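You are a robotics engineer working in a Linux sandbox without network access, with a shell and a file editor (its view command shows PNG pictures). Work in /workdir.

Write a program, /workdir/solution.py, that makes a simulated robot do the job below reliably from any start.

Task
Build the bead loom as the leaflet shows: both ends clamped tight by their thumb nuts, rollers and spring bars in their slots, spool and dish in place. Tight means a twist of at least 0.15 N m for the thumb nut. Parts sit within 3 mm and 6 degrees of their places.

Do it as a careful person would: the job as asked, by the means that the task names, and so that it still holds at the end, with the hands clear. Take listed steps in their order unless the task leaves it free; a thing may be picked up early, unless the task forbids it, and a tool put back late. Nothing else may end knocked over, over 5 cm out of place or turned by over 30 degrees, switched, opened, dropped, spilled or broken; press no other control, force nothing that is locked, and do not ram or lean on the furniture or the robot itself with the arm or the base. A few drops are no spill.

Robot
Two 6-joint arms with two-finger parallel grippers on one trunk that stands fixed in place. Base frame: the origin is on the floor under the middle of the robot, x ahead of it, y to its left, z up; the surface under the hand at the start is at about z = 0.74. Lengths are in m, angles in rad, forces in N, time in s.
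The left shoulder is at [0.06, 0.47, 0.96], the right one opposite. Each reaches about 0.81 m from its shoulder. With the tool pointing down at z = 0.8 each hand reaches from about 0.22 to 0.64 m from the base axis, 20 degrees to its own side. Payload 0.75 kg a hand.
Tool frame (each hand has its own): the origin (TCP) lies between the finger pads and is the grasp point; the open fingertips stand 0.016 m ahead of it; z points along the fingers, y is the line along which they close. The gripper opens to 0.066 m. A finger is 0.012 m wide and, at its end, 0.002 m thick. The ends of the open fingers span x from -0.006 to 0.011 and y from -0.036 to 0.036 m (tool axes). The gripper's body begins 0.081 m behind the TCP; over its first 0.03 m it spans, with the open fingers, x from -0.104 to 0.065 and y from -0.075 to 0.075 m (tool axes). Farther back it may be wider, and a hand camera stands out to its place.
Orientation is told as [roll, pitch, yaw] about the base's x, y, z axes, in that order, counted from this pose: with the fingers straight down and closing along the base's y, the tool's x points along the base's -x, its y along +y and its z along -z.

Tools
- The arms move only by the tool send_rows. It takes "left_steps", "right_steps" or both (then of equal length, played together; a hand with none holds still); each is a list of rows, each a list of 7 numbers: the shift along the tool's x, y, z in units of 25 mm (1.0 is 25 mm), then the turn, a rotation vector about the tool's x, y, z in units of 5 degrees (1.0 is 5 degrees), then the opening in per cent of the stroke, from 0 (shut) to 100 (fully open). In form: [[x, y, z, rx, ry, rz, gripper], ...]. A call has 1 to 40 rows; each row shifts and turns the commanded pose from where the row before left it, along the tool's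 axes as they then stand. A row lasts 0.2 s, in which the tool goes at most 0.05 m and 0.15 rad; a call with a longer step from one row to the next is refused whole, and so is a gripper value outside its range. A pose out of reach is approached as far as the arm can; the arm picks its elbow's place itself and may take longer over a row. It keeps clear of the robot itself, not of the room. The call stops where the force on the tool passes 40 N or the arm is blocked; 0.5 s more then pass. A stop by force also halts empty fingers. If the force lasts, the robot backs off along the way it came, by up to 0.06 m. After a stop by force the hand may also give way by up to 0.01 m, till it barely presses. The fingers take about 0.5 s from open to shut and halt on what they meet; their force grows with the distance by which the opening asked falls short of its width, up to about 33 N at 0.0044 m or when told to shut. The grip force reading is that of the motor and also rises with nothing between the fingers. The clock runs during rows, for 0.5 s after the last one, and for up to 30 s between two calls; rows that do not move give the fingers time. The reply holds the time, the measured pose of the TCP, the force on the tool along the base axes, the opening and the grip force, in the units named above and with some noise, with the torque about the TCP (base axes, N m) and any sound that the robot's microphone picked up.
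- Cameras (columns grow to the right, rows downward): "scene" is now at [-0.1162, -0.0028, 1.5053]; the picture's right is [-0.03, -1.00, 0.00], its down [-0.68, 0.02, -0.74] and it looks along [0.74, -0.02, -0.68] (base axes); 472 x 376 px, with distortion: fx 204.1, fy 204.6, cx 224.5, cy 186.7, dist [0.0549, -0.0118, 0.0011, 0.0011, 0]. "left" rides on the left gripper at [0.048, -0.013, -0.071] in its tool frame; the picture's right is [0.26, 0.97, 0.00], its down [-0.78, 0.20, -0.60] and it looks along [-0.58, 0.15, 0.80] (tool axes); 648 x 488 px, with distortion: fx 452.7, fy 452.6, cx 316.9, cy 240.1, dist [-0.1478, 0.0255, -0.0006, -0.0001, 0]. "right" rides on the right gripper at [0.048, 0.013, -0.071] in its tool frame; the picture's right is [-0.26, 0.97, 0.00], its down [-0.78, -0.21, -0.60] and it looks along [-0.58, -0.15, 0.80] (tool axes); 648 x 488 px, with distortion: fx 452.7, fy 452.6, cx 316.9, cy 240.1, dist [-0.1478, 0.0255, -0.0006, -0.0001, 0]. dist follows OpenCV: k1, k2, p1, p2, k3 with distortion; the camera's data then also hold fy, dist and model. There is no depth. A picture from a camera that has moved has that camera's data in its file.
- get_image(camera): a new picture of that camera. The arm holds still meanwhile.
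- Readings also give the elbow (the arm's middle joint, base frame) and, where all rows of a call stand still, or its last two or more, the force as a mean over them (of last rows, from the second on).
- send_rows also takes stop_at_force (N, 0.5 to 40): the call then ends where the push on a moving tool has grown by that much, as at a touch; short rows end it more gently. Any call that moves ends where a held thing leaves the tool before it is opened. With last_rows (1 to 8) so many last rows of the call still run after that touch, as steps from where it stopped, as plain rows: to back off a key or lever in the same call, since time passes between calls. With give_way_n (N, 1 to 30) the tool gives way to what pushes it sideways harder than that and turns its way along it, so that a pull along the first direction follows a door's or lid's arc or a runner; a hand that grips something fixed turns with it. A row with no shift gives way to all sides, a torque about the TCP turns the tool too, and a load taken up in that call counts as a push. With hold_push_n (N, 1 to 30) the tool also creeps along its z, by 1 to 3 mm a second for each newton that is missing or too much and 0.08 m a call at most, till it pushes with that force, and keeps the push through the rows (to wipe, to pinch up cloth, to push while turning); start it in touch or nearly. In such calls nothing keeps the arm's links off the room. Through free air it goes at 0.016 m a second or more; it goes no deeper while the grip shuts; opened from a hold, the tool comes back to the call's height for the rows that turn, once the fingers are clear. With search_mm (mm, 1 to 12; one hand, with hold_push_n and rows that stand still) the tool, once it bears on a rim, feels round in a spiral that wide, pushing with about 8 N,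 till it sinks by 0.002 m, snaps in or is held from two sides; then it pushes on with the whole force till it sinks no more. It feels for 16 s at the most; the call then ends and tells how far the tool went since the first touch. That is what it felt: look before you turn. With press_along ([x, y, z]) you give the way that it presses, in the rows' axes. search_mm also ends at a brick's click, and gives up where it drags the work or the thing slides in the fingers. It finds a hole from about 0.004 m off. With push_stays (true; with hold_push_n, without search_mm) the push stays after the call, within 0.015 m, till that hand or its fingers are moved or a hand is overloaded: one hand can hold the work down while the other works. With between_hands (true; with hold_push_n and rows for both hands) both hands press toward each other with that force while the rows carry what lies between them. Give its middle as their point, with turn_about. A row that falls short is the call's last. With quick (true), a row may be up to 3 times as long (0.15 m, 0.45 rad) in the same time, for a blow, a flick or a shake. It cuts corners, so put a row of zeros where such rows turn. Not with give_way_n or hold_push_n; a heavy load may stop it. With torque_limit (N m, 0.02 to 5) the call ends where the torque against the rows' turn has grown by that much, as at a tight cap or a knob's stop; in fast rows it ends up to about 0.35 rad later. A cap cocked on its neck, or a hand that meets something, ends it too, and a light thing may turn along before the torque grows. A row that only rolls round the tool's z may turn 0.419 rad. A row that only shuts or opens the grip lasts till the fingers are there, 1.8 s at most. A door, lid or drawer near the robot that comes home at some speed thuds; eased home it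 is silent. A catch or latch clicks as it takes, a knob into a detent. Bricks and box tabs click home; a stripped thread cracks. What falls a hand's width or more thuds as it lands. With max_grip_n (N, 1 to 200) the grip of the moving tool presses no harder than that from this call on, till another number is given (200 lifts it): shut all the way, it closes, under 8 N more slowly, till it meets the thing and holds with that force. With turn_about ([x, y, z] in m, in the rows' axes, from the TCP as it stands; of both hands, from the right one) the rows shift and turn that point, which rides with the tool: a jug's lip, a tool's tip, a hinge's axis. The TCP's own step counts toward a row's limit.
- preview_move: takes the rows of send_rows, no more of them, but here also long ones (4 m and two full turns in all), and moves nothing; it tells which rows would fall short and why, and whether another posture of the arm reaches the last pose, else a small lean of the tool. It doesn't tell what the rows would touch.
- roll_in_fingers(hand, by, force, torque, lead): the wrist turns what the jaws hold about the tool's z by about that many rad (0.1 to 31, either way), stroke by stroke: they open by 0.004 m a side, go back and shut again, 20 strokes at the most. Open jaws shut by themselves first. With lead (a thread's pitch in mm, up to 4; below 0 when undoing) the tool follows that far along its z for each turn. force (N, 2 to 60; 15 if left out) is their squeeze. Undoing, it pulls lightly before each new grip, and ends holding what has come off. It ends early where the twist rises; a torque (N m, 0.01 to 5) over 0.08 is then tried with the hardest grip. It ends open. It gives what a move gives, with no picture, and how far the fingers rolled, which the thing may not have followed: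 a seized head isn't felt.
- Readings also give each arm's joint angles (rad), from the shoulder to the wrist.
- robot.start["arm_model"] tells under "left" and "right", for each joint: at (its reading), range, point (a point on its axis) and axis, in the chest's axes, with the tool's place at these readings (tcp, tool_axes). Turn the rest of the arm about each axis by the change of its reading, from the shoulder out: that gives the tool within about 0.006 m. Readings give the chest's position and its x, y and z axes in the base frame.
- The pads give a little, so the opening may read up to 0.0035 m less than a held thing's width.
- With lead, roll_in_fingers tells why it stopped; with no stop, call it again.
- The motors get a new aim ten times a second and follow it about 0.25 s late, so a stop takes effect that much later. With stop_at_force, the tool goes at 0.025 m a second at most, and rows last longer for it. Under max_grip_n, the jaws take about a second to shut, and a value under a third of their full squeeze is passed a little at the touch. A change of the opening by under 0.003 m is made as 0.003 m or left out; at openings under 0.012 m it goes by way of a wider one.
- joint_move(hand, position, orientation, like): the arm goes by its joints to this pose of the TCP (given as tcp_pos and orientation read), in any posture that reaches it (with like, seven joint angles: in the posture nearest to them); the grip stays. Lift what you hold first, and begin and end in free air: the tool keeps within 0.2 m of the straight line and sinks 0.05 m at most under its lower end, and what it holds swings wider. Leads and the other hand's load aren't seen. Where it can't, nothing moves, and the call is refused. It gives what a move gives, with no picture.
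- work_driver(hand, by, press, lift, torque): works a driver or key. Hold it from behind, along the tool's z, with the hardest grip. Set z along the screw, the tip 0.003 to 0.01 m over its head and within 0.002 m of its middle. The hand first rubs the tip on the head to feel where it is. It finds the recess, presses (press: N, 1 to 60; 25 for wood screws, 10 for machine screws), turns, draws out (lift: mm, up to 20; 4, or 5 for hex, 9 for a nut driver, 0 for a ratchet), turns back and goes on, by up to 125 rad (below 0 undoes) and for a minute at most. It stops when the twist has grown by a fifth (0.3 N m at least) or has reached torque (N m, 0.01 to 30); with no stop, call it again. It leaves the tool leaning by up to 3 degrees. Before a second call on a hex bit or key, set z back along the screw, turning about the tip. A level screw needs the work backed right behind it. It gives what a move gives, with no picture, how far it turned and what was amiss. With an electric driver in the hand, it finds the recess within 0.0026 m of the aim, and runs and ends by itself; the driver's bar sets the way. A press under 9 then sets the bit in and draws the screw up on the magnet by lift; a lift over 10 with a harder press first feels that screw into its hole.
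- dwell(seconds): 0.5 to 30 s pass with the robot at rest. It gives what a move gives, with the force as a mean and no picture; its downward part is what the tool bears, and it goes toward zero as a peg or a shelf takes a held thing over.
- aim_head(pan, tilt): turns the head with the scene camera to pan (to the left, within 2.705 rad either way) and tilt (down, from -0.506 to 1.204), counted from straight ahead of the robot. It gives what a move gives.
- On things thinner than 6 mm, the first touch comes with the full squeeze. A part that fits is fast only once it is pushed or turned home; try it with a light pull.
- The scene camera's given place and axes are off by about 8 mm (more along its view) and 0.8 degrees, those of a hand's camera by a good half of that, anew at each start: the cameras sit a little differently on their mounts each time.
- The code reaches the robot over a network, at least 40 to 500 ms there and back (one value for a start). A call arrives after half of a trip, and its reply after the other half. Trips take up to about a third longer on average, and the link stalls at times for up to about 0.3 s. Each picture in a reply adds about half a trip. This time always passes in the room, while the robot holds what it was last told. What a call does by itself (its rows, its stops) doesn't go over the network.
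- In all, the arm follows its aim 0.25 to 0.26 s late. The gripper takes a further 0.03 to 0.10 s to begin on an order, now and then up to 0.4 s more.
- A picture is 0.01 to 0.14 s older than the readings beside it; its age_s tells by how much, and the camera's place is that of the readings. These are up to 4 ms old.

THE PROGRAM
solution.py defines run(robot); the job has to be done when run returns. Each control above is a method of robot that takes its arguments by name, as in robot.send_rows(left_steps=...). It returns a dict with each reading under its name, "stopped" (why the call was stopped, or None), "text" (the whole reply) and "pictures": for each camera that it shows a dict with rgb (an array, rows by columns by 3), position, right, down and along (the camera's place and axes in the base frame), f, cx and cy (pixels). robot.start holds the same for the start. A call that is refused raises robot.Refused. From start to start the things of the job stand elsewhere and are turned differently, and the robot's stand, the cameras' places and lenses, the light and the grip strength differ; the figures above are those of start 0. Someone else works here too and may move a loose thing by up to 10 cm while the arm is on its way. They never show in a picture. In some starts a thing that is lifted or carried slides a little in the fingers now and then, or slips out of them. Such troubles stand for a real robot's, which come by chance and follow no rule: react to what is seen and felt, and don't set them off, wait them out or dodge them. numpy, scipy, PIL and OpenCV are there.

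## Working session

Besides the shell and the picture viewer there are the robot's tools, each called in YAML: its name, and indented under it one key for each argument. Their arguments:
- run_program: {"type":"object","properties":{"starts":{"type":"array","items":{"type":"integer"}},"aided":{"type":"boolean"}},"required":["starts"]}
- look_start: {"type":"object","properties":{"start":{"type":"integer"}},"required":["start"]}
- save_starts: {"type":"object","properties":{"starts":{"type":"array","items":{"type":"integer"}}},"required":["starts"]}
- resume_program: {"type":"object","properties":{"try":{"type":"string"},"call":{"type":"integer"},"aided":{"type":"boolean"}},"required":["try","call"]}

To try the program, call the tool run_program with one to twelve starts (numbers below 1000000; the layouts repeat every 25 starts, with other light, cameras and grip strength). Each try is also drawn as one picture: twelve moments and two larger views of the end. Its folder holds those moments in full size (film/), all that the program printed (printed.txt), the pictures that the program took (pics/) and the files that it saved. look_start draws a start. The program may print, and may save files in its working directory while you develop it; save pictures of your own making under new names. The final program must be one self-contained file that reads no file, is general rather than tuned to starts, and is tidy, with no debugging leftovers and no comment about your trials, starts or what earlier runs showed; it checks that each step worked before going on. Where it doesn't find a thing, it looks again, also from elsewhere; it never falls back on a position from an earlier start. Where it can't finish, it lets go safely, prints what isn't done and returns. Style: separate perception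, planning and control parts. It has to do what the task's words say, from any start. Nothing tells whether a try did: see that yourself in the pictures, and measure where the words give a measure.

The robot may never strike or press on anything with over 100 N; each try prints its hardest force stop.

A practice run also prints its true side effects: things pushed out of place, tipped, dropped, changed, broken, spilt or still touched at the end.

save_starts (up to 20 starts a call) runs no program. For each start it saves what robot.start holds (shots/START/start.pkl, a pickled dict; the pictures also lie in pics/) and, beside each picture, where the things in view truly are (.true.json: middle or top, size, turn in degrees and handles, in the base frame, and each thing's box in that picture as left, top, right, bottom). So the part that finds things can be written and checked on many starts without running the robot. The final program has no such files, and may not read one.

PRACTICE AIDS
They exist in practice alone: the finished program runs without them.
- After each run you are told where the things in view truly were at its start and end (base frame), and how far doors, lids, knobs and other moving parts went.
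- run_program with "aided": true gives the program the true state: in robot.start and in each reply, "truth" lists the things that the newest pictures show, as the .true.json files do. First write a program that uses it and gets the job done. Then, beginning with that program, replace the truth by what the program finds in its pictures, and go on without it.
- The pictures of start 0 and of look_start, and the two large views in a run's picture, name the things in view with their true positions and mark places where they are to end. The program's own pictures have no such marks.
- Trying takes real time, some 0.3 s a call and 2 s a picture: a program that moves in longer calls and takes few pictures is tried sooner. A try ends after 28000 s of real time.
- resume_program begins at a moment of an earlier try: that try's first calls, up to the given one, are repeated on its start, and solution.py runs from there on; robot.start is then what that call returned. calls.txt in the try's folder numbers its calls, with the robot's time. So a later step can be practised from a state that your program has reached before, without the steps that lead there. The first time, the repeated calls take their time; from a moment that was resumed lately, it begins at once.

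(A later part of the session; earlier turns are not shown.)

```bash
cd /workdir && cat src/3_perception.py
```

```text
# ---------------------------------------------------------------------------------------------
# Perception: pictures, model fitting and the calibration of the arms
# ---------------------------------------------------------------------------------------------

# Warmth and greenness of each paint as against the table, and their spreads.
PAINTS = {"table": (0.0, 0.0, 0.11, 0.06), "walnut": (0.88, -0.015, 0.3, 0.05),
          "beech": (0.85, 0.045, 0.33, 0.055), "card": (0.6, 0.015, 0.2, 0.06),
          "brass": (1.25, 0.32, 0.6, 0.19), "yarn": (0.72, -1.0, 0.45, 0.75),
          "china": (0.31, 0.005, 0.18, 0.05), "teal": (-0.58, 0.36, 0.42, 0.2),
          "steel": (0.25, -0.005, 0.17, 0.07)}
MARGIN = np.array([30, 22])


class View:
    """An undistorted picture of a hand camera."""

    def __init__(self, picture):
        height, width = picture["rgb"].shape[:2]
        self.focal = picture["f"]
        self.size = np.array([width, height]) + 2 * MARGIN
        self.centre = np.array([picture["cx"], picture["cy"]]) + MARGIN
        lens = np.array([[picture["f"], 0, picture["cx"]], [0, picture["fy"], picture["cy"]], [0, 0, 1]])
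        ideal = np.array([[self.focal, 0, self.centre[0]], [0, self.focal, self.centre[1]], [0, 0, 1]])
        columns, rows = cv2.initUndistortRectifyMap(lens, np.array(picture["dist"], float), None, ideal,
                                                    tuple(map(int, self.size)), cv2.CV_32FC1)
        rgb = cv2.remap(picture["rgb"], columns, rows, cv2.INTER_CUBIC, borderMode=cv2.BORDER_REPLICATE)
        self.image = cv2.GaussianBlur(rgb.astype(np.float32), (0, 0), 0.6)
        inside = (columns > 2) & (columns < width - 3) & (rows > 2) & (rows < height - 3)
        self.covered = np.pad(inside[3:-3, 3:-3], 3)
        self.clear = self.covered
        red, green, blue = np.moveaxis(np.log(cv2.GaussianBlur(self.image, (0, 0), 0.9) + 2), 2, 0)
        self.warmth, self.greenness = red - blue, green - (red + blue) / 2
        left, _, right = np.linalg.svd(np.array([picture["right"], picture["down"], picture["along"]]).T)
        self.told = self.camera = pose(left @ right, picture["position"])
        self.hand = self.joints = self.tool = self.gripper = None
        self.tint, self.maps = (0.0, 0.0), {}

    def place(self, calibration, gripper):
        """Works out where the camera truly was, and masks the fingers."""
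        self.tool, self.gripper = calibration.tool(self.joints), gripper
        self.camera = self.tool @ calibration.mount
        self.clear = self.covered & ~self.silhouette(gripper, self.tool, 4)

    def silhouette(self, shape, frame, grown):
        mask = np.zeros(self.covered.shape, np.uint8)
        for corners in shape.corners:
            points = carry(inverse(self.camera) @ frame, corners)
            if points[:, 2].min() < 4 * MM:
                points = np.linspace(points[:, None], points[None], 12).reshape(-1, 3)
                points = points[points[:, 2] > 4 * MM]
            if len(points) > 2:
                pixels = self.focal * points[:, :2] / points[:, 2:] + self.centre
                cv2.fillConvexPoly(mask, cv2.convexHull(pixels.astype(np.int32)), 1)
        return cv2.dilate(mask, np.ones((2 * grown + 1,) * 2, np.uint8)) > 0

    def table_tint(self):
        """The table's colour in this camera: bluer than the grey fingers."""
        light = self.image.mean(2)
        grey = np.median(self.warmth[self.covered & (light < np.percentile(light, 15))])
        table = self.clear & (light > 70) & (np.abs(self.warmth - grey + 0.23) < 0.12)
        if table.mean() < 0.03:
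            return grey - 0.21, 0.02
        return np.median(self.warmth[table]), np.median(self.greenness[table])

    def paint(self, name):
        """How well each pixel matches a paint, from 0 to 1."""
        if name not in self.maps:
            warm, green, warm_spread, green_spread = PAINTS[name]
            off = (((self.warmth - self.tint[0] - warm) / warm_spread) ** 2
                   + ((self.greenness - self.tint[1] - green) / green_spread) ** 2)
            self.maps[name] = (1 / (1 + off ** 3)).astype(np.float32)
        return self.maps[name]

    def pixels(self, points):
        seen = carry(inverse(self.camera), points)
        return self.focal * seen[..., :2] / np.maximum(seen[..., 2:], 1e-4) + self.centre

    def ground(self, pixels, height):
        """Where the lines of sight through these pixels meet a level plane."""
        flat = (np.asarray(pixels, float) - self.centre) / self.focal
        rays = np.concatenate([flat, np.ones(flat.shape[:-1] + (1,))], -1) @ self.camera[:3, :3].T
        return self.camera[:3, 3] + rays * (height - self.camera[2, 3]) / np.minimum(rays[..., 2:], -1e-3)

    def look_up(self, layer, pixels):
        index = np.clip(np.round(pixels), 0, self.size - 1).astype(int)
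        return layer[index[..., 1], index[..., 0]]

    def find_edges(self, pixels, normals, reach, paint):
        """For each pixel the offset along its normal of the likeliest edge, and its strength."""
        steps = np.arange(-reach - 3, reach + 3.01, 0.5)

        def profile(layer, sideways):
            grid = (pixels + sideways * normals[:, ::-1] * [1, -1])[:, None] + steps[:, None] * normals[:, None]
            return cv2.remap(layer, grid.astype(np.float32), None, cv2.INTER_LINEAR,
                             borderMode=cv2.BORDER_REPLICATE)

        colours = sum(profile(self.image, sideways) for sideways in (-1.5, 0, 1.5)) / 3
        change = colours[:, 2:] - colours[:, :-2]
        light = change.mean(2, keepdims=True)
        strength = cv2.GaussianBlur(np.sqrt((light ** 2).sum(2) + 2 * ((change - light) ** 2).sum(2)), (5, 1), 1)
        before, here, after = strength[:, 2:-4], strength[:, 3:-3], strength[:, 4:-2]
        painted = profile(paint, 0)
        sides = painted[:, :-8], painted[:, 8:]
        liking = 0.4 + 0.3 * np.maximum(*sides) + 0.6 * np.abs(sides[0] - sides[1])
        steps = steps[4:-4]
        merit = ((here >= before) & (here > after)) * np.sqrt(here) * liking * np.exp(-(steps / reach) ** 2)
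        best = np.arange(len(pixels)), merit.argmax(1)
        curve = np.minimum(before[best] - 2 * here[best] + after[best], -1e-6)
        found = merit[best] > 0
        return found * (steps[best[1]] + 0.25 * (before[best] - after[best]) / curve), found * here[best]


class Guess:
    """An expected pose with its spread: three shifts and three turns along the given axes."""

    def __init__(self, frame, shifts, turns, axes=None):
        self.frame = frame
        self.spread = np.r_[np.broadcast_to(shifts, 3), np.broadcast_to(turns, 3)]
        self.axes = np.kron(np.eye(2), np.eye(3) if axes is None else axes)
        self.information, self.fitted = self.axes @ np.diag(self.spread ** -2) @ self.axes.T, 0

    def narrow(self, match):
        """Takes in a fit, allowing for the error in its camera's place."""
        self.frame, self.information, self.fitted = match.frame, self.information + match.information / 16, self.fitted + 1


def resting(frame, sideways, yaw, slack=1.0):
    """A guess for a thing that rests on something level."""
    return Guess(frame, (sideways, sideways, 0.5 * MM * slack), (0.25 * DEG * slack, 0.25 * DEG * slack, yaw))


class Match:
    """A fitted pose: the share of edges that agree, of paint that agrees, and of the thing in sight."""

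    def __init__(self, frame, edges=0.0, paint=0.0, sight=0.0, information=None):
        self.frame, self.edges, self.paint, self.sight, self.information = frame, edges, paint, sight, information
        self.merit = edges * min(1.0, 0.2 + 1.3 * paint) * min(1.0, sight / 0.5) ** 0.25


def edge_weight(count):
    """Each edge point is good to 0.3 px, but many of them are worth no more than forty."""
    return 11 * 40 / max(40, count)


class Fitter:
    """Fits one shape in one view. Blockers are (shape, pose) pairs that may stand in front of it."""

    def __init__(self, view, shape, blockers=(), held=False):
        self.view, self.shape = view, shape
        self.blockers = list(blockers) + [(view.gripper, view.tool)] * held
        self.mask = view.covered if held else view.clear
        paints = set(shape.skin_paints) & set(PAINTS)
        self.paint = np.max([view.paint(name) for name in paints] or [np.ones_like(view.warmth)], 0)
        self.chance = np.random.default_rng(0)

    def in_sight(self, points):
        free = self.view.look_up(self.mask, self.view.pixels(points))
        eye = self.view.camera[:3, 3]
        for shape, frame in self.blockers:
            middle, rays = carry(frame, shape.middle) - eye, unit(points - eye)
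            near = free & (np.linalg.norm(np.cross(rays, middle), axis=1) < shape.radius)
            if near.any():
                back = inverse(frame)
                free[near] = ~shape.hides(carry(back, points[near]), carry(back, eye))
        return free

    def outline(self, frame):
        """The edge points in sight, their pixels and normals, and their share of all that face the camera."""
        points, along = self.shape.contour(carry(inverse(frame), self.view.camera[:3, 3]))
        free = self.in_sight(carry(frame, points))
        points, along = points[free], along[free]
        pixels = self.view.pixels(carry(frame, points))
        normals = unit(self.view.pixels(carry(frame, points + 1e-4 * along)) - pixels)[:, ::-1] * [-1, 1]
        return points, pixels, normals, free.mean()

    def slopes(self, points, normals, pivot):
        """How the points' pixels move along the normals as the thing shifts and turns about a pivot."""
        seen = carry(inverse(self.view.camera), points)
        slope = np.c_[normals, -(normals * seen[:, :2]).sum(1) / seen[:, 2]] * self.view.focal / seen[:, 2:]
        slope = slope @ self.view.camera[:3, :3].T
        return np.c_[slope, np.cross(points - pivot, slope)]

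    def doubt(self, frame, point):
        """How far off a fit in this view may leave the thing near a point."""
        points, _, normals, _ = self.outline(frame)
        slopes = self.slopes(carry(frame, points), normals, point)
        information = slopes.T @ slopes * edge_weight(len(points)) / 16
        variances = np.diag(np.linalg.inv(information + resting(frame, 5 * MM, 3 * DEG, 2).information))
        return np.sqrt(variances @ [1, 1, 0.3, 0, 0, 0.04 ** 2])

    def refine(self, frame, guess, reaches):
        """Robust Gauss-Newton on the edges, searched within a shrinking reach in pixels."""
        for reach in reaches:
            points, pixels, normals, sight = self.outline(frame)
            if len(points) < 15:
                return Match(frame)
            offsets, strength = self.view.find_edges(pixels, normals, reach, self.paint)
            targets, trust = pixels + offsets[:, None] * normals, np.clip((strength - 2) / 5, 0, 1)
            for _ in range(4):
                errors = ((targets - self.view.pixels(carry(frame, points))) * normals).sum(1)
                weights = trust / (1 + (errors / (0.3 * reach)) ** 2) ** 2 * edge_weight(len(points))
                slopes = self.slopes(carry(frame, points), normals, frame[:3, 3])
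                information = slopes.T @ (slopes * weights[:, None])
                pull = slopes.T @ (weights * errors) + guess.information @ offset(frame, guess.frame)
                frame = nudge(frame, np.linalg.solve(information + guess.information, pull))
        return Match(frame, np.mean(trust * (np.abs(errors) < 1.2)), self.painted(frame), sight, information)

    def painted(self, frame):
        """The share of the visible skin that has its own paint."""
        skin, paints = carry(frame, self.shape.skin), self.shape.skin_paints
        free = self.in_sight(skin) & ~self.shape.hides(self.shape.skin, carry(inverse(frame), self.view.camera[:3, 3]))
        shares = [self.view.look_up(self.view.paint(name), self.view.pixels(skin[free & (paints == name)]))
                  for name in set(paints) & set(PAINTS)]
        return float(np.concatenate(shares).mean()) if shares and free.any() else 1.0

    def rough(self, guess, count):
        """The few distinct poses that cover most of the paint, from samples that close in on them."""
        view, skin = self.view, self.shape.skin[:200]
        evidence = cv2.GaussianBlur((1.3 * self.paint - 0.7 * view.paint("table") - 0.3) * view.clear, (0, 0), 1.5)
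        eye = view.camera[:3, 3]

        def cover(moves):
            turns = (Rotation.from_rotvec(moves[:, 3:]).as_matrix() @ guess.frame[:3, :3]).swapaxes(1, 2)
            points = skin @ turns + (guess.frame[:3, 3] + moves[:, :3])[:, None]
            rays = points - eye
            areas = np.abs((self.shape.skin_normals[:200] @ turns * rays).sum(2)) / (rays ** 2).sum(2) ** 1.5
            return points, areas

        whole = cover(np.zeros((1, 6)))[1].sum()
        steps = self.chance.normal(size=(800, 6))
        scales = np.minimum(1, np.r_[[self.shape.radius] * 3, [1] * 3] / guess.spread)
        for scale in (0.5, 0.35, 0.25, 0.15, 0.1, 0.06, 0):
            moves = (steps * guess.spread) @ guess.axes.T
            points, areas = cover(moves)
            merit = (view.look_up(evidence, view.pixels(points)) * areas).sum(1) / whole - 0.01 * (steps ** 2).sum(1)
            best = []
            while len(best) < count and merit.max() > -np.inf:
                best.append(merit.argmax())
                apart = np.linalg.norm(points[:, :20] - points[best[-1], :20], axis=2).mean(1)
                merit[apart < 0.2 * self.shape.radius] = -np.inf
            kept = np.repeat(steps[best], 80, 0)
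            noise = self.chance.normal(size=kept.shape) * self.chance.uniform(0.2, 1.2, (len(kept), 1))
            steps = np.vstack([steps[best], kept + scale * scales * noise])
        return [nudge(guess.frame, moves[index]) for index in best]

    def match(self, guess, tries=4, enough=0.7):
        """The best fit near a guess."""
        span = guess.spread[:3].max() + guess.spread[3:].max() * self.shape.radius * 0.3
        size = self.view.focal / np.linalg.norm(guess.frame[:3, 3] - self.view.camera[:3, 3])
        widest = size * min(1.5 * span, 0.2 * self.shape.radius)
        reaches = [reach for reach in (24, 18, 13, 9) if reach < widest] + [6, 4, 3, 2, 2]
        best = self.refine(guess.frame, guess, reaches)
        if best.merit < enough and tries:
            for frame in self.rough(guess, tries):
                best = max(best, self.refine(frame, guess, reaches), key=lambda match: match.merit)
        for _ in range(2 * tries):
            if not 0.1 < best.merit < enough:
                break
            most = np.r_[[0.04 * self.shape.radius + MM] * 3, [3 * DEG] * 3]
            jolt = guess.axes @ (np.minimum(guess.spread, most) * self.chance.normal(size=6))
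            again = self.refine(nudge(best.frame, jolt), guess, reaches[-7:])
            best = max(best, again, key=lambda match: match.merit)
        return best
< truncated lines 266-311 >
...hand, self.joints, self.key, self.height = view.hand, view.joints, key, height
        self.frame, self.seen = match.frame, inverse(view.camera) @ match.frame
        lever = np.eye(6)
        lever[:3, 3:] = np.cross(np.eye(3), match.frame[:3, 3] - view.camera[:3, 3]).T
        wobble = lever @ np.diag(np.square([0.2 * MM] * 3 + [0.07 * DEG] * 3)) @ lever.T
        self.weight = np.linalg.cholesky(np.linalg.inv(np.linalg.inv(match.information) + wobble)).T


def calibrate(calibrations, sightings):
    """Adjusts the calibrations till the sightings agree; returns the sightings' misfits."""
    keys = {sighting.key: sighting.frame for sighting in sightings}
    count = len(Calibration.SPREAD)

    def misfits(values):
        for index, hand in enumerate(HANDS):
            calibrations[hand].assume(values[count * index:][:count].copy())
        places = dict(zip(keys, values[2 * count:].reshape(-1, 3) * [MM, MM, DEG]))
        errors = [values[:2 * count]]
        for sighting in sightings:
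            arm, (x, y, yaw) = calibrations[sighting.hand], places[sighting.key]
            error = sighting.weight @ offset(level(x, y, sighting.height, yaw),
                                             arm.tool(sighting.joints) @ arm.mount @ sighting.seen)
            errors.append(error / (1 + error @ error / 40) ** 0.35)
        return np.concatenate(errors)

    start = [calibrations[hand].scaled for hand in HANDS]
    start += [np.r_[frame[:2, 3] / MM, yaw_of(frame) / DEG] for frame in keys.values()]
    solution = least_squares(misfits, np.concatenate(start), method="lm")
    return np.linalg.norm(misfits(solution.x)[2 * count:].reshape(-1, 6), axis=1)


def blobs(view, mask, height, least_area):
    """The middles, on a level plane, of the patches of a mask that cover at least that area."""
    mask = cv2.morphologyEx(mask.astype(np.uint8), cv2.MORPH_OPEN, np.ones((3, 3), np.uint8))
    _, labels, stats, _ = cv2.connectedComponentsWithStats(mask)
    found = []
    for label in np.flatnonzero(stats[1:, cv2.CC_STAT_AREA] > 40) + 1:
        places = view.ground(np.argwhere(labels == label)[:, ::-1], height)
        ranges = np.linalg.norm(places - view.camera[:3, 3], axis=1)
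        near = (ranges < 0.6) & (np.abs(places[:, 1]) < 0.62) & (places[:, 0] > 0.12)
        places, areas = places[near], (ranges[near] / view.focal) ** 2
        if areas.sum() > least_area:
            found.append((areas.sum(), np.average(places, 0, areas)))
    return [middle for _, middle in sorted(found, key=lambda blob: -blob[0])]


class Clutter:
    """A map of the table: where it was seen bare, and where something unknown stands on it."""

    CELL, ORIGIN, CELLS = 0.01, np.array([0.1, -0.7]), (100, 140)

    def __init__(self):
        grid = np.indices(self.CELLS).transpose(1, 2, 0) * self.CELL + self.ORIGIN
        self.points = np.dstack([grid, np.full(self.CELLS, TABLE)])
        self.bare, self.covered = np.zeros(self.CELLS, bool), np.zeros(self.CELLS, bool)
        self.distances = 0.66 - grid[..., 0]

    def learn(self, views, things):
        for view in views:
            unexplained = view.clear.copy()
            for thing in things:
                unexplained &= ~view.silhouette(thing.shape, thing.frame, 8)
            pixels = view.pixels(self.points)
            seen = view.look_up(unexplained, pixels)
            table = view.look_up(cv2.blur(view.paint("table"), (5, 5)), pixels)
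            self.bare |= seen & (table > 0.5)
            self.covered |= seen & (table < 0.1)
        unknown = cv2.morphologyEx((self.covered & ~self.bare).astype(np.uint8), cv2.MORPH_OPEN, np.ones((3, 3), np.uint8))
        unknown[self.points[..., 0] < 0.3] = 0
        outside, inside = (cv2.distanceTransform(mask, cv2.DIST_L2, 5) for mask in (1 - unknown, unknown))
        self.distances = np.minimum(outside - inside - 0.5, 30) * self.CELL

    def gap(self, points):
        """The distance from unknown things, which are taken to lean away like the leaflet."""
        index = np.clip(np.round((points[..., :2] - self.ORIGIN) / self.CELL), 0, np.subtract(self.CELLS, 1))
        return self.distances[index[..., 0].astype(int), index[..., 1].astype(int)] + 0.3 * (points[..., 2] - TABLE)


# The paint that shows each kind up, how high it lies, and the least area worth a fit.
SIGNS = {"board": ("walnut", 0.02, 8e-3), "rack": ("teal", 0.016, 1.5e-4), "end": ("beech", 0.02, 1.5e-3),
         "nut": ("brass", 0.01, 1.5e-4), "spool": ("yarn", 0.017, 1e-4), "dish": ("china", 0.014, 5e-4),
         "roller": ("teal", 0.009, 2e-4), "bar": ("steel", 0.006, 1e-4)}
# The least merit of a fit that counts.
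GOOD = {"board": 0.6, "loom": 0.45, "rack": 0.42, "end": 0.5, "nut": 0.5, "spool": 0.5, "dish": 0.5,
        "roller": 0.45, "bar": 0.45}
# The ways in which each kind can lie on the table.
RESTS = {"roller": [shift(0, 0, 9 * MM)], "bar": [shift(0, 0, 5.8 * MM)]}


class World:
    """What is known of the things, and how pictures update it."""

    def __init__(self):
        self.things, self.lost, self.seats, self.clutter = [], [], [], Clutter()

    def all(self, kind):
        return [thing for thing in self.things if thing.kind == kind]

    @property
    def board(self):
        return self.all("board")[0]

    def loose(self, kind):
        return [thing for thing in self.all(kind) if not thing.seat]

    def seated(self, kind):
        return [thing for thing in self.all(kind) if thing.seat]

    def open_seats(self, kind):
        hosts, taken = self.all("board") + self.seated("end"), [thing.seat for thing in self.things]
        return [seat for seat in self.seats if seat.kind == kind and seat.host in hosts and seat not in taken]

    def lose(self, thing):
        thing.seat, thing.moves = None, thing.moves + 1
        self.lost.append([thing] + self.riders(thing))
        self.things = [other for other in self.things if other not in self.lost[-1]]

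    def add(self, kind, frame, height=TABLE):
        for group in self.lost:
            if group[0].kind == kind:
                self.lost.remove(group)
                self.things += group
                self.move(group[0], frame)
                group[0].height = height
                return group[0]
        thing = Thing(kind, frame, height)
        self.things.append(thing)
        if kind in ("board", "end"):
            self.seats += seats_on(thing)
        return thing

    def riders(self, host):
        """The things that sit on this one, directly or not."""
        direct = [thing for thing in self.things if thing.seat and thing.seat.host is host]
        return direct + [rider for thing in direct for rider in self.riders(thing)]

    def move(self, thing, frame):
        """Moves a thing, and with it all that it is assembled with."""
        change = pose(turn(offset(thing.frame, frame)[3:]), frame[:3, 3]) @ shift(*-thing.frame[:3, 3])
        while thing.seat:
            thing = thing.seat.host
        for moved in [thing] + self.riders(thing):
            moved.frame = change @ moved.frame

    def missing(self, kind):
        return PARTS.get(kind, 1) - len(self.all(kind))

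    def mounted(self, host):
        return [end for end in sum(self.lost, self.things) if end.kind == "end" and end.seat and end.seat.host is host]

    def fitter(self, view, kind, thing=None, held=False):
        """Fits a thing past all the others; the board is fitted as one piece with its mounted ends."""
        ends = self.mounted(thing)
        shape = draw_loom(tuple(sorted(int(end.seat.local[0, 3] < 0) for end in ends))) if ends else SHAPES[kind]
        others = [(other.shape, other.frame) for other in self.things if other is not thing and other not in ends]
        return Fitter(view, shape, others, held)

    def good(self, kind, thing):
        return GOOD["loom" if self.mounted(thing) else kind]

    def track(self, view, thing, sideways=2 * MM, yaw=2 * DEG, slack=1.5):
        """Refits a resting thing near its last pose; True if it is seen there."""
        guess = resting(raised(levelled(thing), thing.height - thing.frame[2, 3]), sideways, yaw, slack)
        good = self.good(thing.kind, thing)
        match = self.fitter(view, thing.kind, thing).match(guess, enough=good + 0.15)
        if match.merit < good:
            return False
        self.move(thing, match.frame)
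        return True

    def track_held(self, view, thing, slack=1.0):
        """Refits a thing between the fingers; True if it is seen there."""
        guess = Guess(thing.frame, slack * np.array([1.5, 0.5, 1.5]) * MM, slack * np.array([1, 2.5, 1]) * DEG,
                      view.tool[:3, :3])
        match = self.fitter(view, thing.kind, thing, held=True).match(guess, enough=GOOD[thing.kind])
        if match.merit < GOOD[thing.kind] - 0.1:
            return False
        thing.frame = match.frame
        return True

    def fit_seat(self, view, seat, thing=None):
        """The pose of a part that is seen within 3 mm and 6 degrees of its seat, or else None."""
        rest = raised(seat.frame, 0 if thing and thing.tight else seat.floor / 2)
        guess = Guess(rest, (MM, MM, 4 * MM), (2 * DEG, 2 * DEG, 2 * DEG))
        match = self.fitter(view, seat.kind, thing).match(guess, tries=2, enough=GOOD[seat.kind] + 0.1)
        error = offset(rest, match.frame)
        near = np.linalg.norm(error[:3]) < 3 * MM + rest[2, 3] - seat.frame[2, 3] and np.linalg.norm(error[3:]) < 6 * DEG
        return match.frame if near and match.merit > GOOD[seat.kind] else None

    def find_astray(self, views, thing):
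        """Fits a part that lies askew near its seat, in one view after the other; True if it is seen."""
        rise = thing.seat.entry / 2
        guess = Guess(raised(thing.frame, rise), (8 * MM, 8 * MM, rise), 10 * DEG)
        fitters = [self.fitter(view, thing.kind, thing) for view in views]
        matches = [(fitter.match(guess, tries=6, enough=0.8), fitter) for fitter in fitters]
        matches = sorted((pair for pair in matches if pair[0].merit > GOOD[thing.kind]), key=lambda pair: -pair[0].merit)
        for first, fitter in matches[:1] + matches:
            match = fitter.refine(guess.frame if guess.fitted else first.frame, guess, (9, 6, 4, 3, 2))
            if match.merit > GOOD[thing.kind]:
                guess.narrow(match)
        if guess.fitted > 1:
            thing.seat, thing.frame, thing.height = None, guess.frame, guess.frame[2, 3]
        return not thing.seat

    def follow_nut(self, view, nut):
        """Shifts the loom to where one of its nuts is seen; gives the length of the shift."""
        guess = Guess(raised(nut.frame, nut.seat.floor / 2), (3 * MM, 3 * MM, 2 * MM), 0.5 * DEG)
        match = self.fitter(view, "nut", nut, held=True).match(guess, enough=GOOD["nut"])
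        step = offset(nut.frame, match.frame)[:2] * (match.merit > GOOD["nut"] - 0.1)
        self.move(nut, shift(*step, 0) @ nut.frame)
        return np.linalg.norm(step)

    def discover(self, view, kind, slack=1.5):
        """Looks all over a view for things of a kind that lie on the table and aren't known yet."""
        paint, height, area = SIGNS[kind]
        mask = (view.paint(paint) > 0.5) & view.clear
        for thing in self.things:
            mask &= ~view.silhouette(thing.shape, thing.frame, 5)
        sought = next((group[0] for group in self.lost if group[0].kind == kind), None)
        shape, fitter, matches = SHAPES[kind], self.fitter(view, kind, sought), []
        yaw = 0.01 if kind in ("nut", "spool", "dish") else np.pi
        middles = [middle for middle in blobs(view, mask, TABLE + height, area) if on_table(view, shape, middle)]
        for middle, rest in itertools.product(middles[:5], RESTS.get(kind, [np.eye(4)])):
            frame = level(*(middle - carry(rest, shape.middle))[:2], TABLE) @ rest
            guess = resting(frame, min(0.4 * shape.radius, 0.04), yaw, slack)
            matches.append((fitter.match(guess, tries=3 if yaw < 1 else 6, enough=0.8), frame[2, 3]))
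            if kind in ("board", "end"):
                about = resting(matches[-1][0].frame @ spin(np.pi * Z), 5 * MM, 3 * DEG, slack)
                matches.append((fitter.match(about, tries=0), frame[2, 3]))
        for match, height in sorted(matches, key=lambda entry: -entry[0].merit):
            apart = all(distance(match.frame, other.frame) > shape.radius for other in self.all(kind))
            apart &= all(board.shape.gap(carry(inverse(board.frame), match.frame[:3, 3])) > MM for board in self.all("board"))
            if self.missing(kind) and apart and match.merit > self.good(kind, sought) and match.sight > 0.6:
                self.add(kind, match.frame, height)

    def read_rack(self, view):
        """Finds the rods that lie in the rack's slots."""
        for rack, x in itertools.product(self.all("rack"), RACK_SLOTS):
            for kind, height in (("roller", 16 * MM), ("bar", 15 * MM)):
                frame = rack.frame @ level(x * MM, 0, height, np.pi / 2)
                taken = any(distance(frame, rod.frame) < 0.015 for rod in self.things if rod.kind in RODS)
                if self.missing(kind) and not taken:
                    match = self.fitter(view, kind).match(resting(frame, 1.5 * MM, 1.5 * DEG), tries=2, enough=0.6)
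                    if match.merit > GOOD[kind] and match.paint > 0.3 and match.sight > 0.6:
                        self.add(kind, match.frame, TABLE + height)

    def read_seats(self, view, kind):
        """Finds missing parts that sit in their seats after all."""
        for seat in self.open_seats(kind):
            if self.missing(kind):
                self.track(view, seat.host)
                if self.fit_seat(view, seat) is not None:
                    self.put(self.add(kind, seat.frame), seat)

    def put(self, thing, seat):
        thing.frame, thing.height, thing.tight = seat.frame, seat.frame[2, 3], False
        thing.seat = seat if seat.host else None


def levelled(thing):
    """The pose of a resting thing, or of a seat, without the slight tilt that a fit leaves."""
    rotation = thing.frame[:3, :3]
    if thing.kind in RODS:
        slope = -np.arcsin(rotation[2, 0])
        return level(*thing.frame[:3, 3], yaw_of(thing.frame)) @ spin(slope * (abs(slope) > 4 * DEG) * Y)
    upmost = np.abs(rotation[2]).argmax()
    error = np.cross(rotation[:, upmost] * np.sign(rotation[2, upmost]), Z)
    return pose(turn(error) @ rotation, thing.frame[:3, 3]) if np.linalg.norm(error) < 4 * DEG else thing.frame


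def on_table(view, shape, middle):
    """Whether bare table shows around a thing, as it doesn't around a drawing in the leaflet."""
    angles = np.arange(36) * 10 * DEG
    ring = middle * [1, 1, 0] + TABLE * Z
    pixels = view.pixels(ring + 1.2 * shape.radius * np.c_[np.cos(angles), np.sin(angles), 0 * angles])
    clear = view.look_up(view.clear, pixels)
    return clear.sum() > 5 and view.look_up(view.paint("table"), pixels[clear]).mean() > 0.2
```

```bash
cd /workdir && cat src/1_geometry.py src/2_models.py
```

```text
"""Builds the bead loom with two arms and their hand cameras.

The file has five parts: geometry, models of the things, perception, planning and control.
Poses are 4 x 4 matrices in metres; the drawings of the parts are in millimetres.
"""
import copy
import functools
import itertools

import cv2
import numpy as np
from scipy.optimize import least_squares
from scipy.spatial import ConvexHull
from scipy.spatial.transform import Rotation

# ---------------------------------------------------------------------------------------------
# Geometry
# ---------------------------------------------------------------------------------------------

MM = 1e-3
DEG = np.pi / 180
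X, Y, Z = np.eye(3)
HANDS = ("left", "right")
TABLE = 0.74
TOOL_DOWN = np.diag([-1.0, 1.0, -1.0])


def pose(rotation=None, place=(0, 0, 0)):
    result = np.eye(4)
    if rotation is not None:
        result[:3, :3] = rotation
    result[:3, 3] = place
    return result


def shift(x, y, z):
    return pose(None, (x, y, z))


def turn(vector):
    return cv2.Rodrigues(np.array(vector, float))[0]


def spin(vector):
    return pose(turn(vector))


def turn_vector(rotation):
    return Rotation.from_matrix(rotation[:3, :3]).as_rotvec()


def level(x, y, z, yaw=0.0):
    return pose(turn(yaw * Z), (x, y, z))


def inverse(frame):
    return pose(frame[:3, :3].T, -frame[:3, :3].T @ frame[:3, 3])


def carry(frame, points):
    return np.asarray(points, float) @ frame[:3, :3].T + frame[:3, 3]


def nudge(frame, step):
    """The frame shifted by step[:3] and turned about its own origin by step[3:], in outer axes."""
    return pose(turn(step[3:]) @ frame[:3, :3], frame[:3, 3] + step[:3])


def offset(start, end):
    """The step that nudges start onto end."""
    return np.r_[end[:3, 3] - start[:3, 3], turn_vector(end[:3, :3] @ start[:3, :3].T)]


def raised(frame, height):
    return shift(0, 0, height) @ frame


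def unit(vectors):
    return vectors / (np.linalg.norm(vectors, axis=-1, keepdims=True) + 1e-12)


def wrap(angle):
    return (angle + np.pi) % (2 * np.pi) - np.pi


def yaw_of(frame):
    return np.arctan2(frame[1, 0], frame[0, 0])


def distance(first, second):
    """Horizontal distance between two frames."""
    return np.linalg.norm(first[:2, 3] - second[:2, 3])


class Kinematics:
    """One arm: waist, shoulder, elbow, forearm roll, wrist pitch and wrist roll."""

    UPPER, FORE, WRIST = 0.3059, 0.3, 0.1997

    def __init__(self, hand):
        self.shoulder = np.array([0.06, 0.47 if hand == "left" else -0.47, 0.96])

    def chain(self, joints):
        """The tool's pose, and each joint's axis and place."""
        rotation, place = np.eye(3), self.shoulder
        axes, places = [], []
        lengths = (0, self.UPPER, self.FORE, 0, self.WRIST, 0)
        for angle, axis, length in zip(joints, (Z, Y, Y, Z, Y, Z), lengths):
            axes.append(rotation @ axis)
            places.append(place)
            rotation = rotation @ turn(angle * axis)
            place = place + length * rotation[:, 2]
        return pose(rotation, place), np.array(axes), np.array(places)

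    def forward(self, joints):
        return self.chain(joints)[0]

    def jacobian(self, joints, point=None):
        tool, axes, places = self.chain(joints)
        point = tool[:3, 3] if point is None else point
        return np.vstack([np.cross(axes, point - places).T, axes.T])

    def solve(self, tools):
        """Joint angles for one tool pose or many; the elbow is straight where they are out of reach."""
        along, side = tools[..., :3, 2], tools[..., :3, 1]
        wrist = tools[..., :3, 3] - self.WRIST * along - self.shoulder
        waist = np.arctan2(wrist[..., 1], wrist[..., 0])
        cosine = ((wrist ** 2).sum(-1) - self.UPPER ** 2 - self.FORE ** 2) / (2 * self.UPPER * self.FORE)
        elbow = np.arccos(np.clip(cosine, -1, 1))
        shoulder = (np.arctan2(np.hypot(wrist[..., 0], wrist[..., 1]), wrist[..., 2])
                    - np.arctan2(self.FORE * np.sin(elbow), self.UPPER + self.FORE * np.cos(elbow)))
        slope = shoulder + elbow
        across = np.stack([-np.sin(waist), np.cos(waist), 0 * waist], -1)
        forearm = np.stack([np.cos(waist) * np.sin(slope), np.sin(waist) * np.sin(slope), np.cos(slope)], -1)
        hinge = unit(np.cross(forearm, along))
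        twist = np.arctan2((np.cross(across, hinge) * forearm).sum(-1), (across * hinge).sum(-1))
        pitch = np.arccos(np.clip((forearm * along).sum(-1), -1, 1))
        roll = np.arctan2((np.cross(hinge, side) * along).sum(-1), (hinge * side).sum(-1))
        return np.stack([waist, shoulder, elbow, twist, pitch, roll], -1)


# ---------------------------------------------------------------------------------------------
# Models: drawings of the parts and of the gripper
# ---------------------------------------------------------------------------------------------

OUT, IN, UP, DOWN = (1, 0), (-1, 0), (0, 1), (0, -1)
RACK_SLOTS = (-57, -19, 19, 57)


class Shape:
    """Edges to match in pictures, convex solids that hide and collide, and their paint."""

    def __init__(self, spacing):
        self.spacing = spacing
        self.edges, self.limbs, self.corners, self.planes, self.paints = [], [], [], [], []

    def steps(self, length, least=1):
        count = max(least, round(abs(length) / self.spacing))
        return (np.arange(count) + 0.5) / count

    def edge(self, start, end, first, second):
        """A straight edge between two faces with these normals."""
        start, end = np.array(start, float), np.array(end, float)
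        for share in self.steps(np.linalg.norm(end - start)):
            self.edges.append(np.r_[(start + share * (end - start)) * MM, unit(end - start), first, second])

    def ring(self, radius, height, first, second, centre=(0, 0)):
        """A round edge; the normals of its faces are given as (outward, upward)."""
        for angle in 2 * np.pi * self.steps(2 * np.pi * radius, 12):
            out = np.array([np.cos(angle), np.sin(angle), 0])
            self.edges.append(np.r_[(np.r_[centre, height] + radius * out) * MM, np.cross(Z, out),
                                    first[0] * out + first[1] * Z, second[0] * out + second[1] * Z])

    def solid(self, paint, points):
        hull = ConvexHull(np.array(points, float) * MM)
        self.corners.append(hull.points[hull.vertices])
        self.planes.append(np.unique(hull.equations.round(6), axis=0))
        self.paints.append(paint)

    def box(self, paint, xs, ys, zs):
        self.solid(paint, list(itertools.product(xs, ys, zs)))

    def cylinder(self, paint, radius, low, high, centre=(0, 0), outline=1.0):
        """An upright cylinder; outline is the density of the samples on its sides."""
        self.solid(paint, [(centre[0] + radius * np.cos(a), centre[1] + radius * np.sin(a), z)
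                           for a in np.arange(16) * np.pi / 8 for z in (low, high)])
        for share in self.steps(outline * (high - low)) if outline else ():
            self.limbs.append(np.r_[centre, low + share * (high - low), radius] * MM)

    def slab(self, paint, half_x, half_y, height, corner, lower_edges=True):
        self.box(paint, (-half_x, half_x), (-half_y, half_y), (0, height - 1.2))
        for side in (1, -1):
            for z, normal in [(height, Z), (0, -Z)][:1 + lower_edges]:
                x, y = half_x - corner, half_y - corner
                self.edge((-x, side * half_y, z), (x, side * half_y, z), side * Y, normal)
                self.edge((side * half_x, -y, z), (side * half_x, y, z), side * X, normal)

    def cheeks(self, paint, posts, foot, inner, outer):
        """Two slotted walls. Each post is (left, right, top, height of the floor to its right)."""
        bevel, profile = 1.9, [(posts[0][0], foot)]
        pieces = []
        for (left, right, top, floor), following in zip(posts, posts[1:] + [None]):
            cap = [(left, top - bevel), (left + bevel, top), (right - bevel, top), (right, top - bevel)]
            profile += cap + [(right, floor)]
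            pieces.append(cap + [(left, foot - 1), (right, foot - 1)])
            if following and following[0] > right:
                profile.append((following[0], floor))
                pieces.append(list(itertools.product((right, following[0]), (foot - 1, floor))))
        profile = np.array([p for p, before in zip(profile, [None] + profile) if p != before])
        along = unit(np.diff(profile, axis=0))
        normals = np.c_[-along[:, 1], 0 * along[:, 0], along[:, 0]]
        for side in (1, -1):
            for y, facing in ((side * outer, side * Y), (side * inner, -side * Y)):
                for start, end, normal in zip(profile, profile[1:], normals):
                    self.edge((start[0], y, start[1]), (end[0], y, end[1]), normal, facing)
            for (x, z), first, second in zip(profile[1:], normals, normals[1:]):
                self.edge((x, side * outer, z), (x, side * inner, z), first, second)
            self.edge((posts[0][0], side * inner, foot), (posts[-1][1], side * inner, foot), -side * Y, -side * Y)
            for piece in pieces:
                self.solid(paint, [(x, side * y, z) for x, z in piece for y in (inner, outer)])

    def add(self, other, frame):
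        """Takes in a finished upright drawing at this pose."""
        edges = other.edges.reshape(-1, 4, 3) @ frame[:3, :3].T
        edges[:, 0] += frame[:3, 3]
        self.edges += list(edges.reshape(-1, 12))
        self.limbs += list(np.c_[carry(frame, other.limbs[:, :3]), other.limbs[:, 3]])
        for paint, corners in zip(other.paints, other.corners):
            self.solid(paint, carry(frame, corners) / MM)

    def finish(self, rotation=np.eye(3)):
        """Closes the drawing and turns it as a whole."""
        self.axis = rotation @ Z
        self.edges = (np.reshape(self.edges, (-1, 4, 3)) @ rotation.T).reshape(-1, 12)
        self.limbs = np.reshape(self.limbs, (-1, 4)) @ pose(rotation).T
        self.corners = [corners @ rotation.T for corners in self.corners]
        most = max(len(planes) for planes in self.planes)
        self.planes = np.array([np.resize(planes, (most, 4)) for planes in self.planes]) @ pose(rotation).T
        self.hull = np.vstack(self.corners)
        self.middle = (self.hull.min(0) + self.hull.max(0)) / 2
        self.radius = np.linalg.norm(self.hull - self.middle, axis=1).max()
        self.sample_skin()
        self.probes = np.vstack([self.hull, self.edges[::2, :3], self.skin[:120]])
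        return self

    def sample_skin(self, count=400):
        triangles, paints = [], []
        for corners, paint in zip(self.corners, self.paints):
            faces = corners[ConvexHull(corners).simplices]
            triangles += list(faces)
            paints += [paint] * len(faces)
        triangles, chance = np.array(triangles), np.random.default_rng(0)
        normals = np.cross(triangles[:, 1] - triangles[:, 0], triangles[:, 2] - triangles[:, 0])
        areas = np.linalg.norm(normals, axis=1)
        picks = chance.choice(len(areas), count, p=areas / areas.sum())
        points = (chance.dirichlet([1, 1, 1], count)[:, :, None] * triangles[picks]).sum(1)
        outside = self.gap(points) > -0.1 * MM
        self.skin, self.skin_normals = points[outside], unit(normals[picks][outside])
        self.skin_paints = np.array(paints)[picks][outside]

    def gap(self, points):
        """A lower bound on the distance of each point from the solids; negative inside."""
        return (np.tensordot(points, self.planes[..., :3], (-1, -1)) + self.planes[..., 3]).max(-1).min(-1)

    def hides(self, points, eye, grown=-0.2 * MM):
        near = np.tensordot(points, self.planes[..., :3], (-1, -1)) + self.planes[..., 3] - grown
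        far = self.planes[..., :3] @ eye + self.planes[..., 3] - grown
        crossing = near / (near - far + 1e-15)
        enters = np.where((near > 0) & (far <= 0), crossing, 0).max(-1)
        leaves = np.where((near <= 0) & (far > 0), crossing, 1).min(-1)
        return ((enters < leaves) & ~((near > 0) & (far > 0)).any(-1)).any(-1)

    def contour(self, eye):
        """Points and directions of the edges that can be seen from eye."""
        points, along, first, second = np.split(self.edges, 4, axis=1)
        sight = unit(eye - points)
        facing = np.maximum((sight * first).sum(1), (sight * second).sum(1)) > 0.02
        points, along = [points[facing]], [along[facing]]
        centres, radii = self.limbs[:, :3], self.limbs[:, 3:]
        across = np.cross(self.axis, eye - centres)
        cosine = radii / (np.linalg.norm(across, axis=1, keepdims=True) + 1e-9)
        across, sine = unit(across), np.sqrt(np.maximum(0, 1 - cosine ** 2))
        for side in (1, -1):
            rim = centres + radii * (cosine * np.cross(across, self.axis) + side * sine * across)
            points.append(rim[cosine[:, 0] < 1])
            along.append(np.tile(self.axis, (len(points[-1]), 1)))
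        points, along = np.vstack(points), np.vstack(along)
        free = ~self.hides(points, eye)
        return points[free], along[free]


def draw_board():
    shape = Shape(5.0)
    shape.slab("walnut", 168, 60, 20, 8, lower_edges=False)
    pins = [((64, 0), 42.2, "brass"), ((-64, 0), 42.2, "brass"), ((124, 0), 28.9, "brass"),
            ((-124, 0), 28.9, "brass"), ((0, 36), 46.2, "brass")]
    for centre, top, paint in pins:
        shape.cylinder(paint, 2.75, 20, top - 0.5, centre, outline=2)
        shape.ring(2.1, top, UP, UP, centre)
        shape.ring(2.75, 20, OUT, OUT, centre)
    shape.ring(25.3, 19, IN, IN, (0, -26))
    return shape.finish()


def draw_end():
    shape = Shape(3.0)
    shape.slab("beech", 56, 28.95, 9.5, 3)
    for x in (-38, 22):
        shape.ring(3.2, 8.5, IN, UP, (x, 0))
    posts = [(-1.75, 6.65, 62.7, 52.65), (13.5, 26, 62.7, 37.6), (26, 37.7, 39.5, 25.5), (46.6, 55.1, 39.5, 9.5)]
    shape.cheeks("beech", posts, 9.5, 21.15, 28.8)
    return shape.finish()


def draw_rack():
    shape = Shape(4.0)
    shape.slab("card", 78, 34, 6, 4, lower_edges=False)
    posts = []
    for x in RACK_SLOTS:
        posts += [(x - 19, x - 4.5, 24, 12), (x + 4.5, x + 19, 24, 22.1 if x < RACK_SLOTS[-1] else 6)]
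    shape.cheeks("card", posts, 6, 21.05, 28.85)
    return shape.finish()


def draw_nut():
    shape = Shape(1.5)
    shape.cylinder("brass", 12.7, 5.6, 13.4)
    shape.cylinder("brass", 8, 0, 5.6, outline=0)
    shape.ring(12.35, 14, OUT, UP)
    shape.ring(12.7, 5.6, OUT, DOWN)
    shape.ring(3.28, 14, IN, UP)
    shape.ring(3.28, 0, IN, DOWN)
    return shape.finish()


def draw_spool():
    shape = Shape(1.5)
    shape.cylinder("yarn", 13.4, 3, 31)
    for side in (1, -1):
        shape.cylinder("beech", 14, 17 + 14 * side, 17 + 16.3 * side)
        shape.ring(14, 17 + 16.3 * side, OUT, (0, side))
        shape.ring(14, 17 + 14.2 * side, OUT, OUT)
        shape.ring(13.5, 17 + 12.3 * side, OUT, OUT)
        shape.ring(3.3, 17 + 16.2 * side, IN, (0, side))
    return shape.finish()


def draw_dish():
    shape = Shape(2.5)
    shape.cylinder("china", 24.9, 0, 21.4)
    shape.ring(25, 21.4, OUT, UP)
    shape.ring(21.8, 22, IN, UP)
    shape.ring(24.9, 0.6, OUT, DOWN)
    return shape.finish()


def draw_rod(paint, body, shoulder, neck, knob, start, end):
    """A roller or a spring bar along x: radii of body, neck and knobs, and where they meet."""
    shape = Shape(1.5)
    shape.cylinder(paint, body, -shoulder, shoulder)
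    for side in (1, -1):
        shape.cylinder(paint, neck, side * shoulder, side * start)
        shape.cylinder(paint, knob, side * start, side * end)
        shape.ring(body, side * shoulder, OUT, (0, side))
        shape.ring(knob, side * start, OUT, (0, -side))
        shape.ring(knob, side * end, OUT, (0, side))
    return shape.finish(turn(np.pi / 2 * Y))


def finger_section(side, opening, depth):
    """The four corners of a finger at that depth behind its tip."""
    xs = (8.7 + 0.204 * depth, -1.1 - 0.363 * depth)
    ys = (0.102 * depth - 0.15, 2.15 + 0.426 * depth)
    return [np.array([x, side * (opening / 2 + y), 16 - depth]) for x in xs for y in ys]


@functools.lru_cache(None)
def draw_fingers(opening):
    """The fingers in the tool's frame."""
    shape = Shape(1.5)
    for side in (1, -1):
        section = functools.partial(finger_section, side, opening)
        shape.solid("black", section(0) + section(54))
        knuckle = [(x, side * (opening / 2 + y), z) for x in (-26, 27) for y in (7, 27) for z in (-50, -80)]
        shape.solid("black", section(54) + knuckle)
        shape.edge(section(0)[0], section(0)[2], -side * Y, -side * Y)
        shape.edge(section(0)[2], section(40)[2], -side * Y, -side * Y)
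        shape.edge(section(0)[1], section(25)[1], X, X)
    return shape.finish()


def fingers(width):
    return draw_fingers(round(width / MM))


def draw_housing():
    shape = Shape(1.0)
    shape.box("black", (-32, 32), (-76, 76), (-125, -79))
    shape.box("black", (30, 66), (-26, 26), (-100, -64))
    shape.box("black", (-105, -30), (-26, 26), (-160, -92))
    return shape.finish()


SHAPES = {"board": draw_board(), "end": draw_end(), "rack": draw_rack(), "nut": draw_nut(),
          "spool": draw_spool(), "dish": draw_dish(),
          "roller": draw_rod("teal", 8, 19.6, 4, 8.8, 30, 38.2),
          "bar": draw_rod("steel", 5.4, 19.1, 3, 5.6, 31.3, 33.9)}
HOUSING = draw_housing()
RODS = ("roller", "bar")
PARTS = {"end": 2, "nut": 2, "roller": 2, "bar": 2, "dish": 1, "spool": 1}
FULL_OPENING = 0.066


def end_place(side):
    """Where an end sits on the board, on side 0 or 1."""
    return spin(side * np.pi * Z) @ shift(102 * MM, 0, 20 * MM)


@functools.lru_cache(None)
def draw_loom(sides):
    """The board with its ends mounted on these sides."""
    shape = Shape(5.0)
    shape.add(SHAPES["board"], np.eye(4))
    for side in sides:
        shape.add(SHAPES["end"], end_place(side))
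    return shape.finish()


class Thing:
    """A thing, resting with its origin at a known height; seat is set once it sits in its place."""

    def __init__(self, kind, frame, height):
        self.kind, self.shape, self.frame, self.height = kind, SHAPES[kind], frame, height
        self.seat, self.tight, self.moves = None, False, 0

    @property
    def middle(self):
        return carry(self.frame, self.shape.middle)


class Seat:
    """A part's place on its host, or with no host on the table. A part that is lowered onto it meets
    its rim at the height entry, and comes to rest at the height floor."""

    def __init__(self, kind, host, frame, entry, floor=0.0):
        self.kind, self.host, self.local, self.entry, self.floor = kind, host, frame, entry, floor

    @property
    def frame(self):
        return self.host.frame @ self.local if self.host else self.local


def seats_on(host):
    """The places that a board or an end offers."""
    if host.kind == "end":
        return [Seat("roller", host, level(42.15 * MM, 0, 29.5 * MM, np.pi / 2), 17 * MM),
                Seat("bar", host, level(10.1 * MM, 0, 55.65 * MM, np.pi / 2), 10 * MM)]
    seats = [Seat("dish", host, shift(0, -26 * MM, 13 * MM), 7 * MM),
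             Seat("spool", host, shift(0, 36 * MM, 20 * MM), 26.2 * MM)]
    for side in (0, 1):
        seats += [Seat("end", host, end_place(side), 22.2 * MM),
                  Seat("nut", host, end_place(side) @ shift(-38 * MM, 0, 9.5 * MM), 12.7 * MM, 6 * MM)]
    return seats
```

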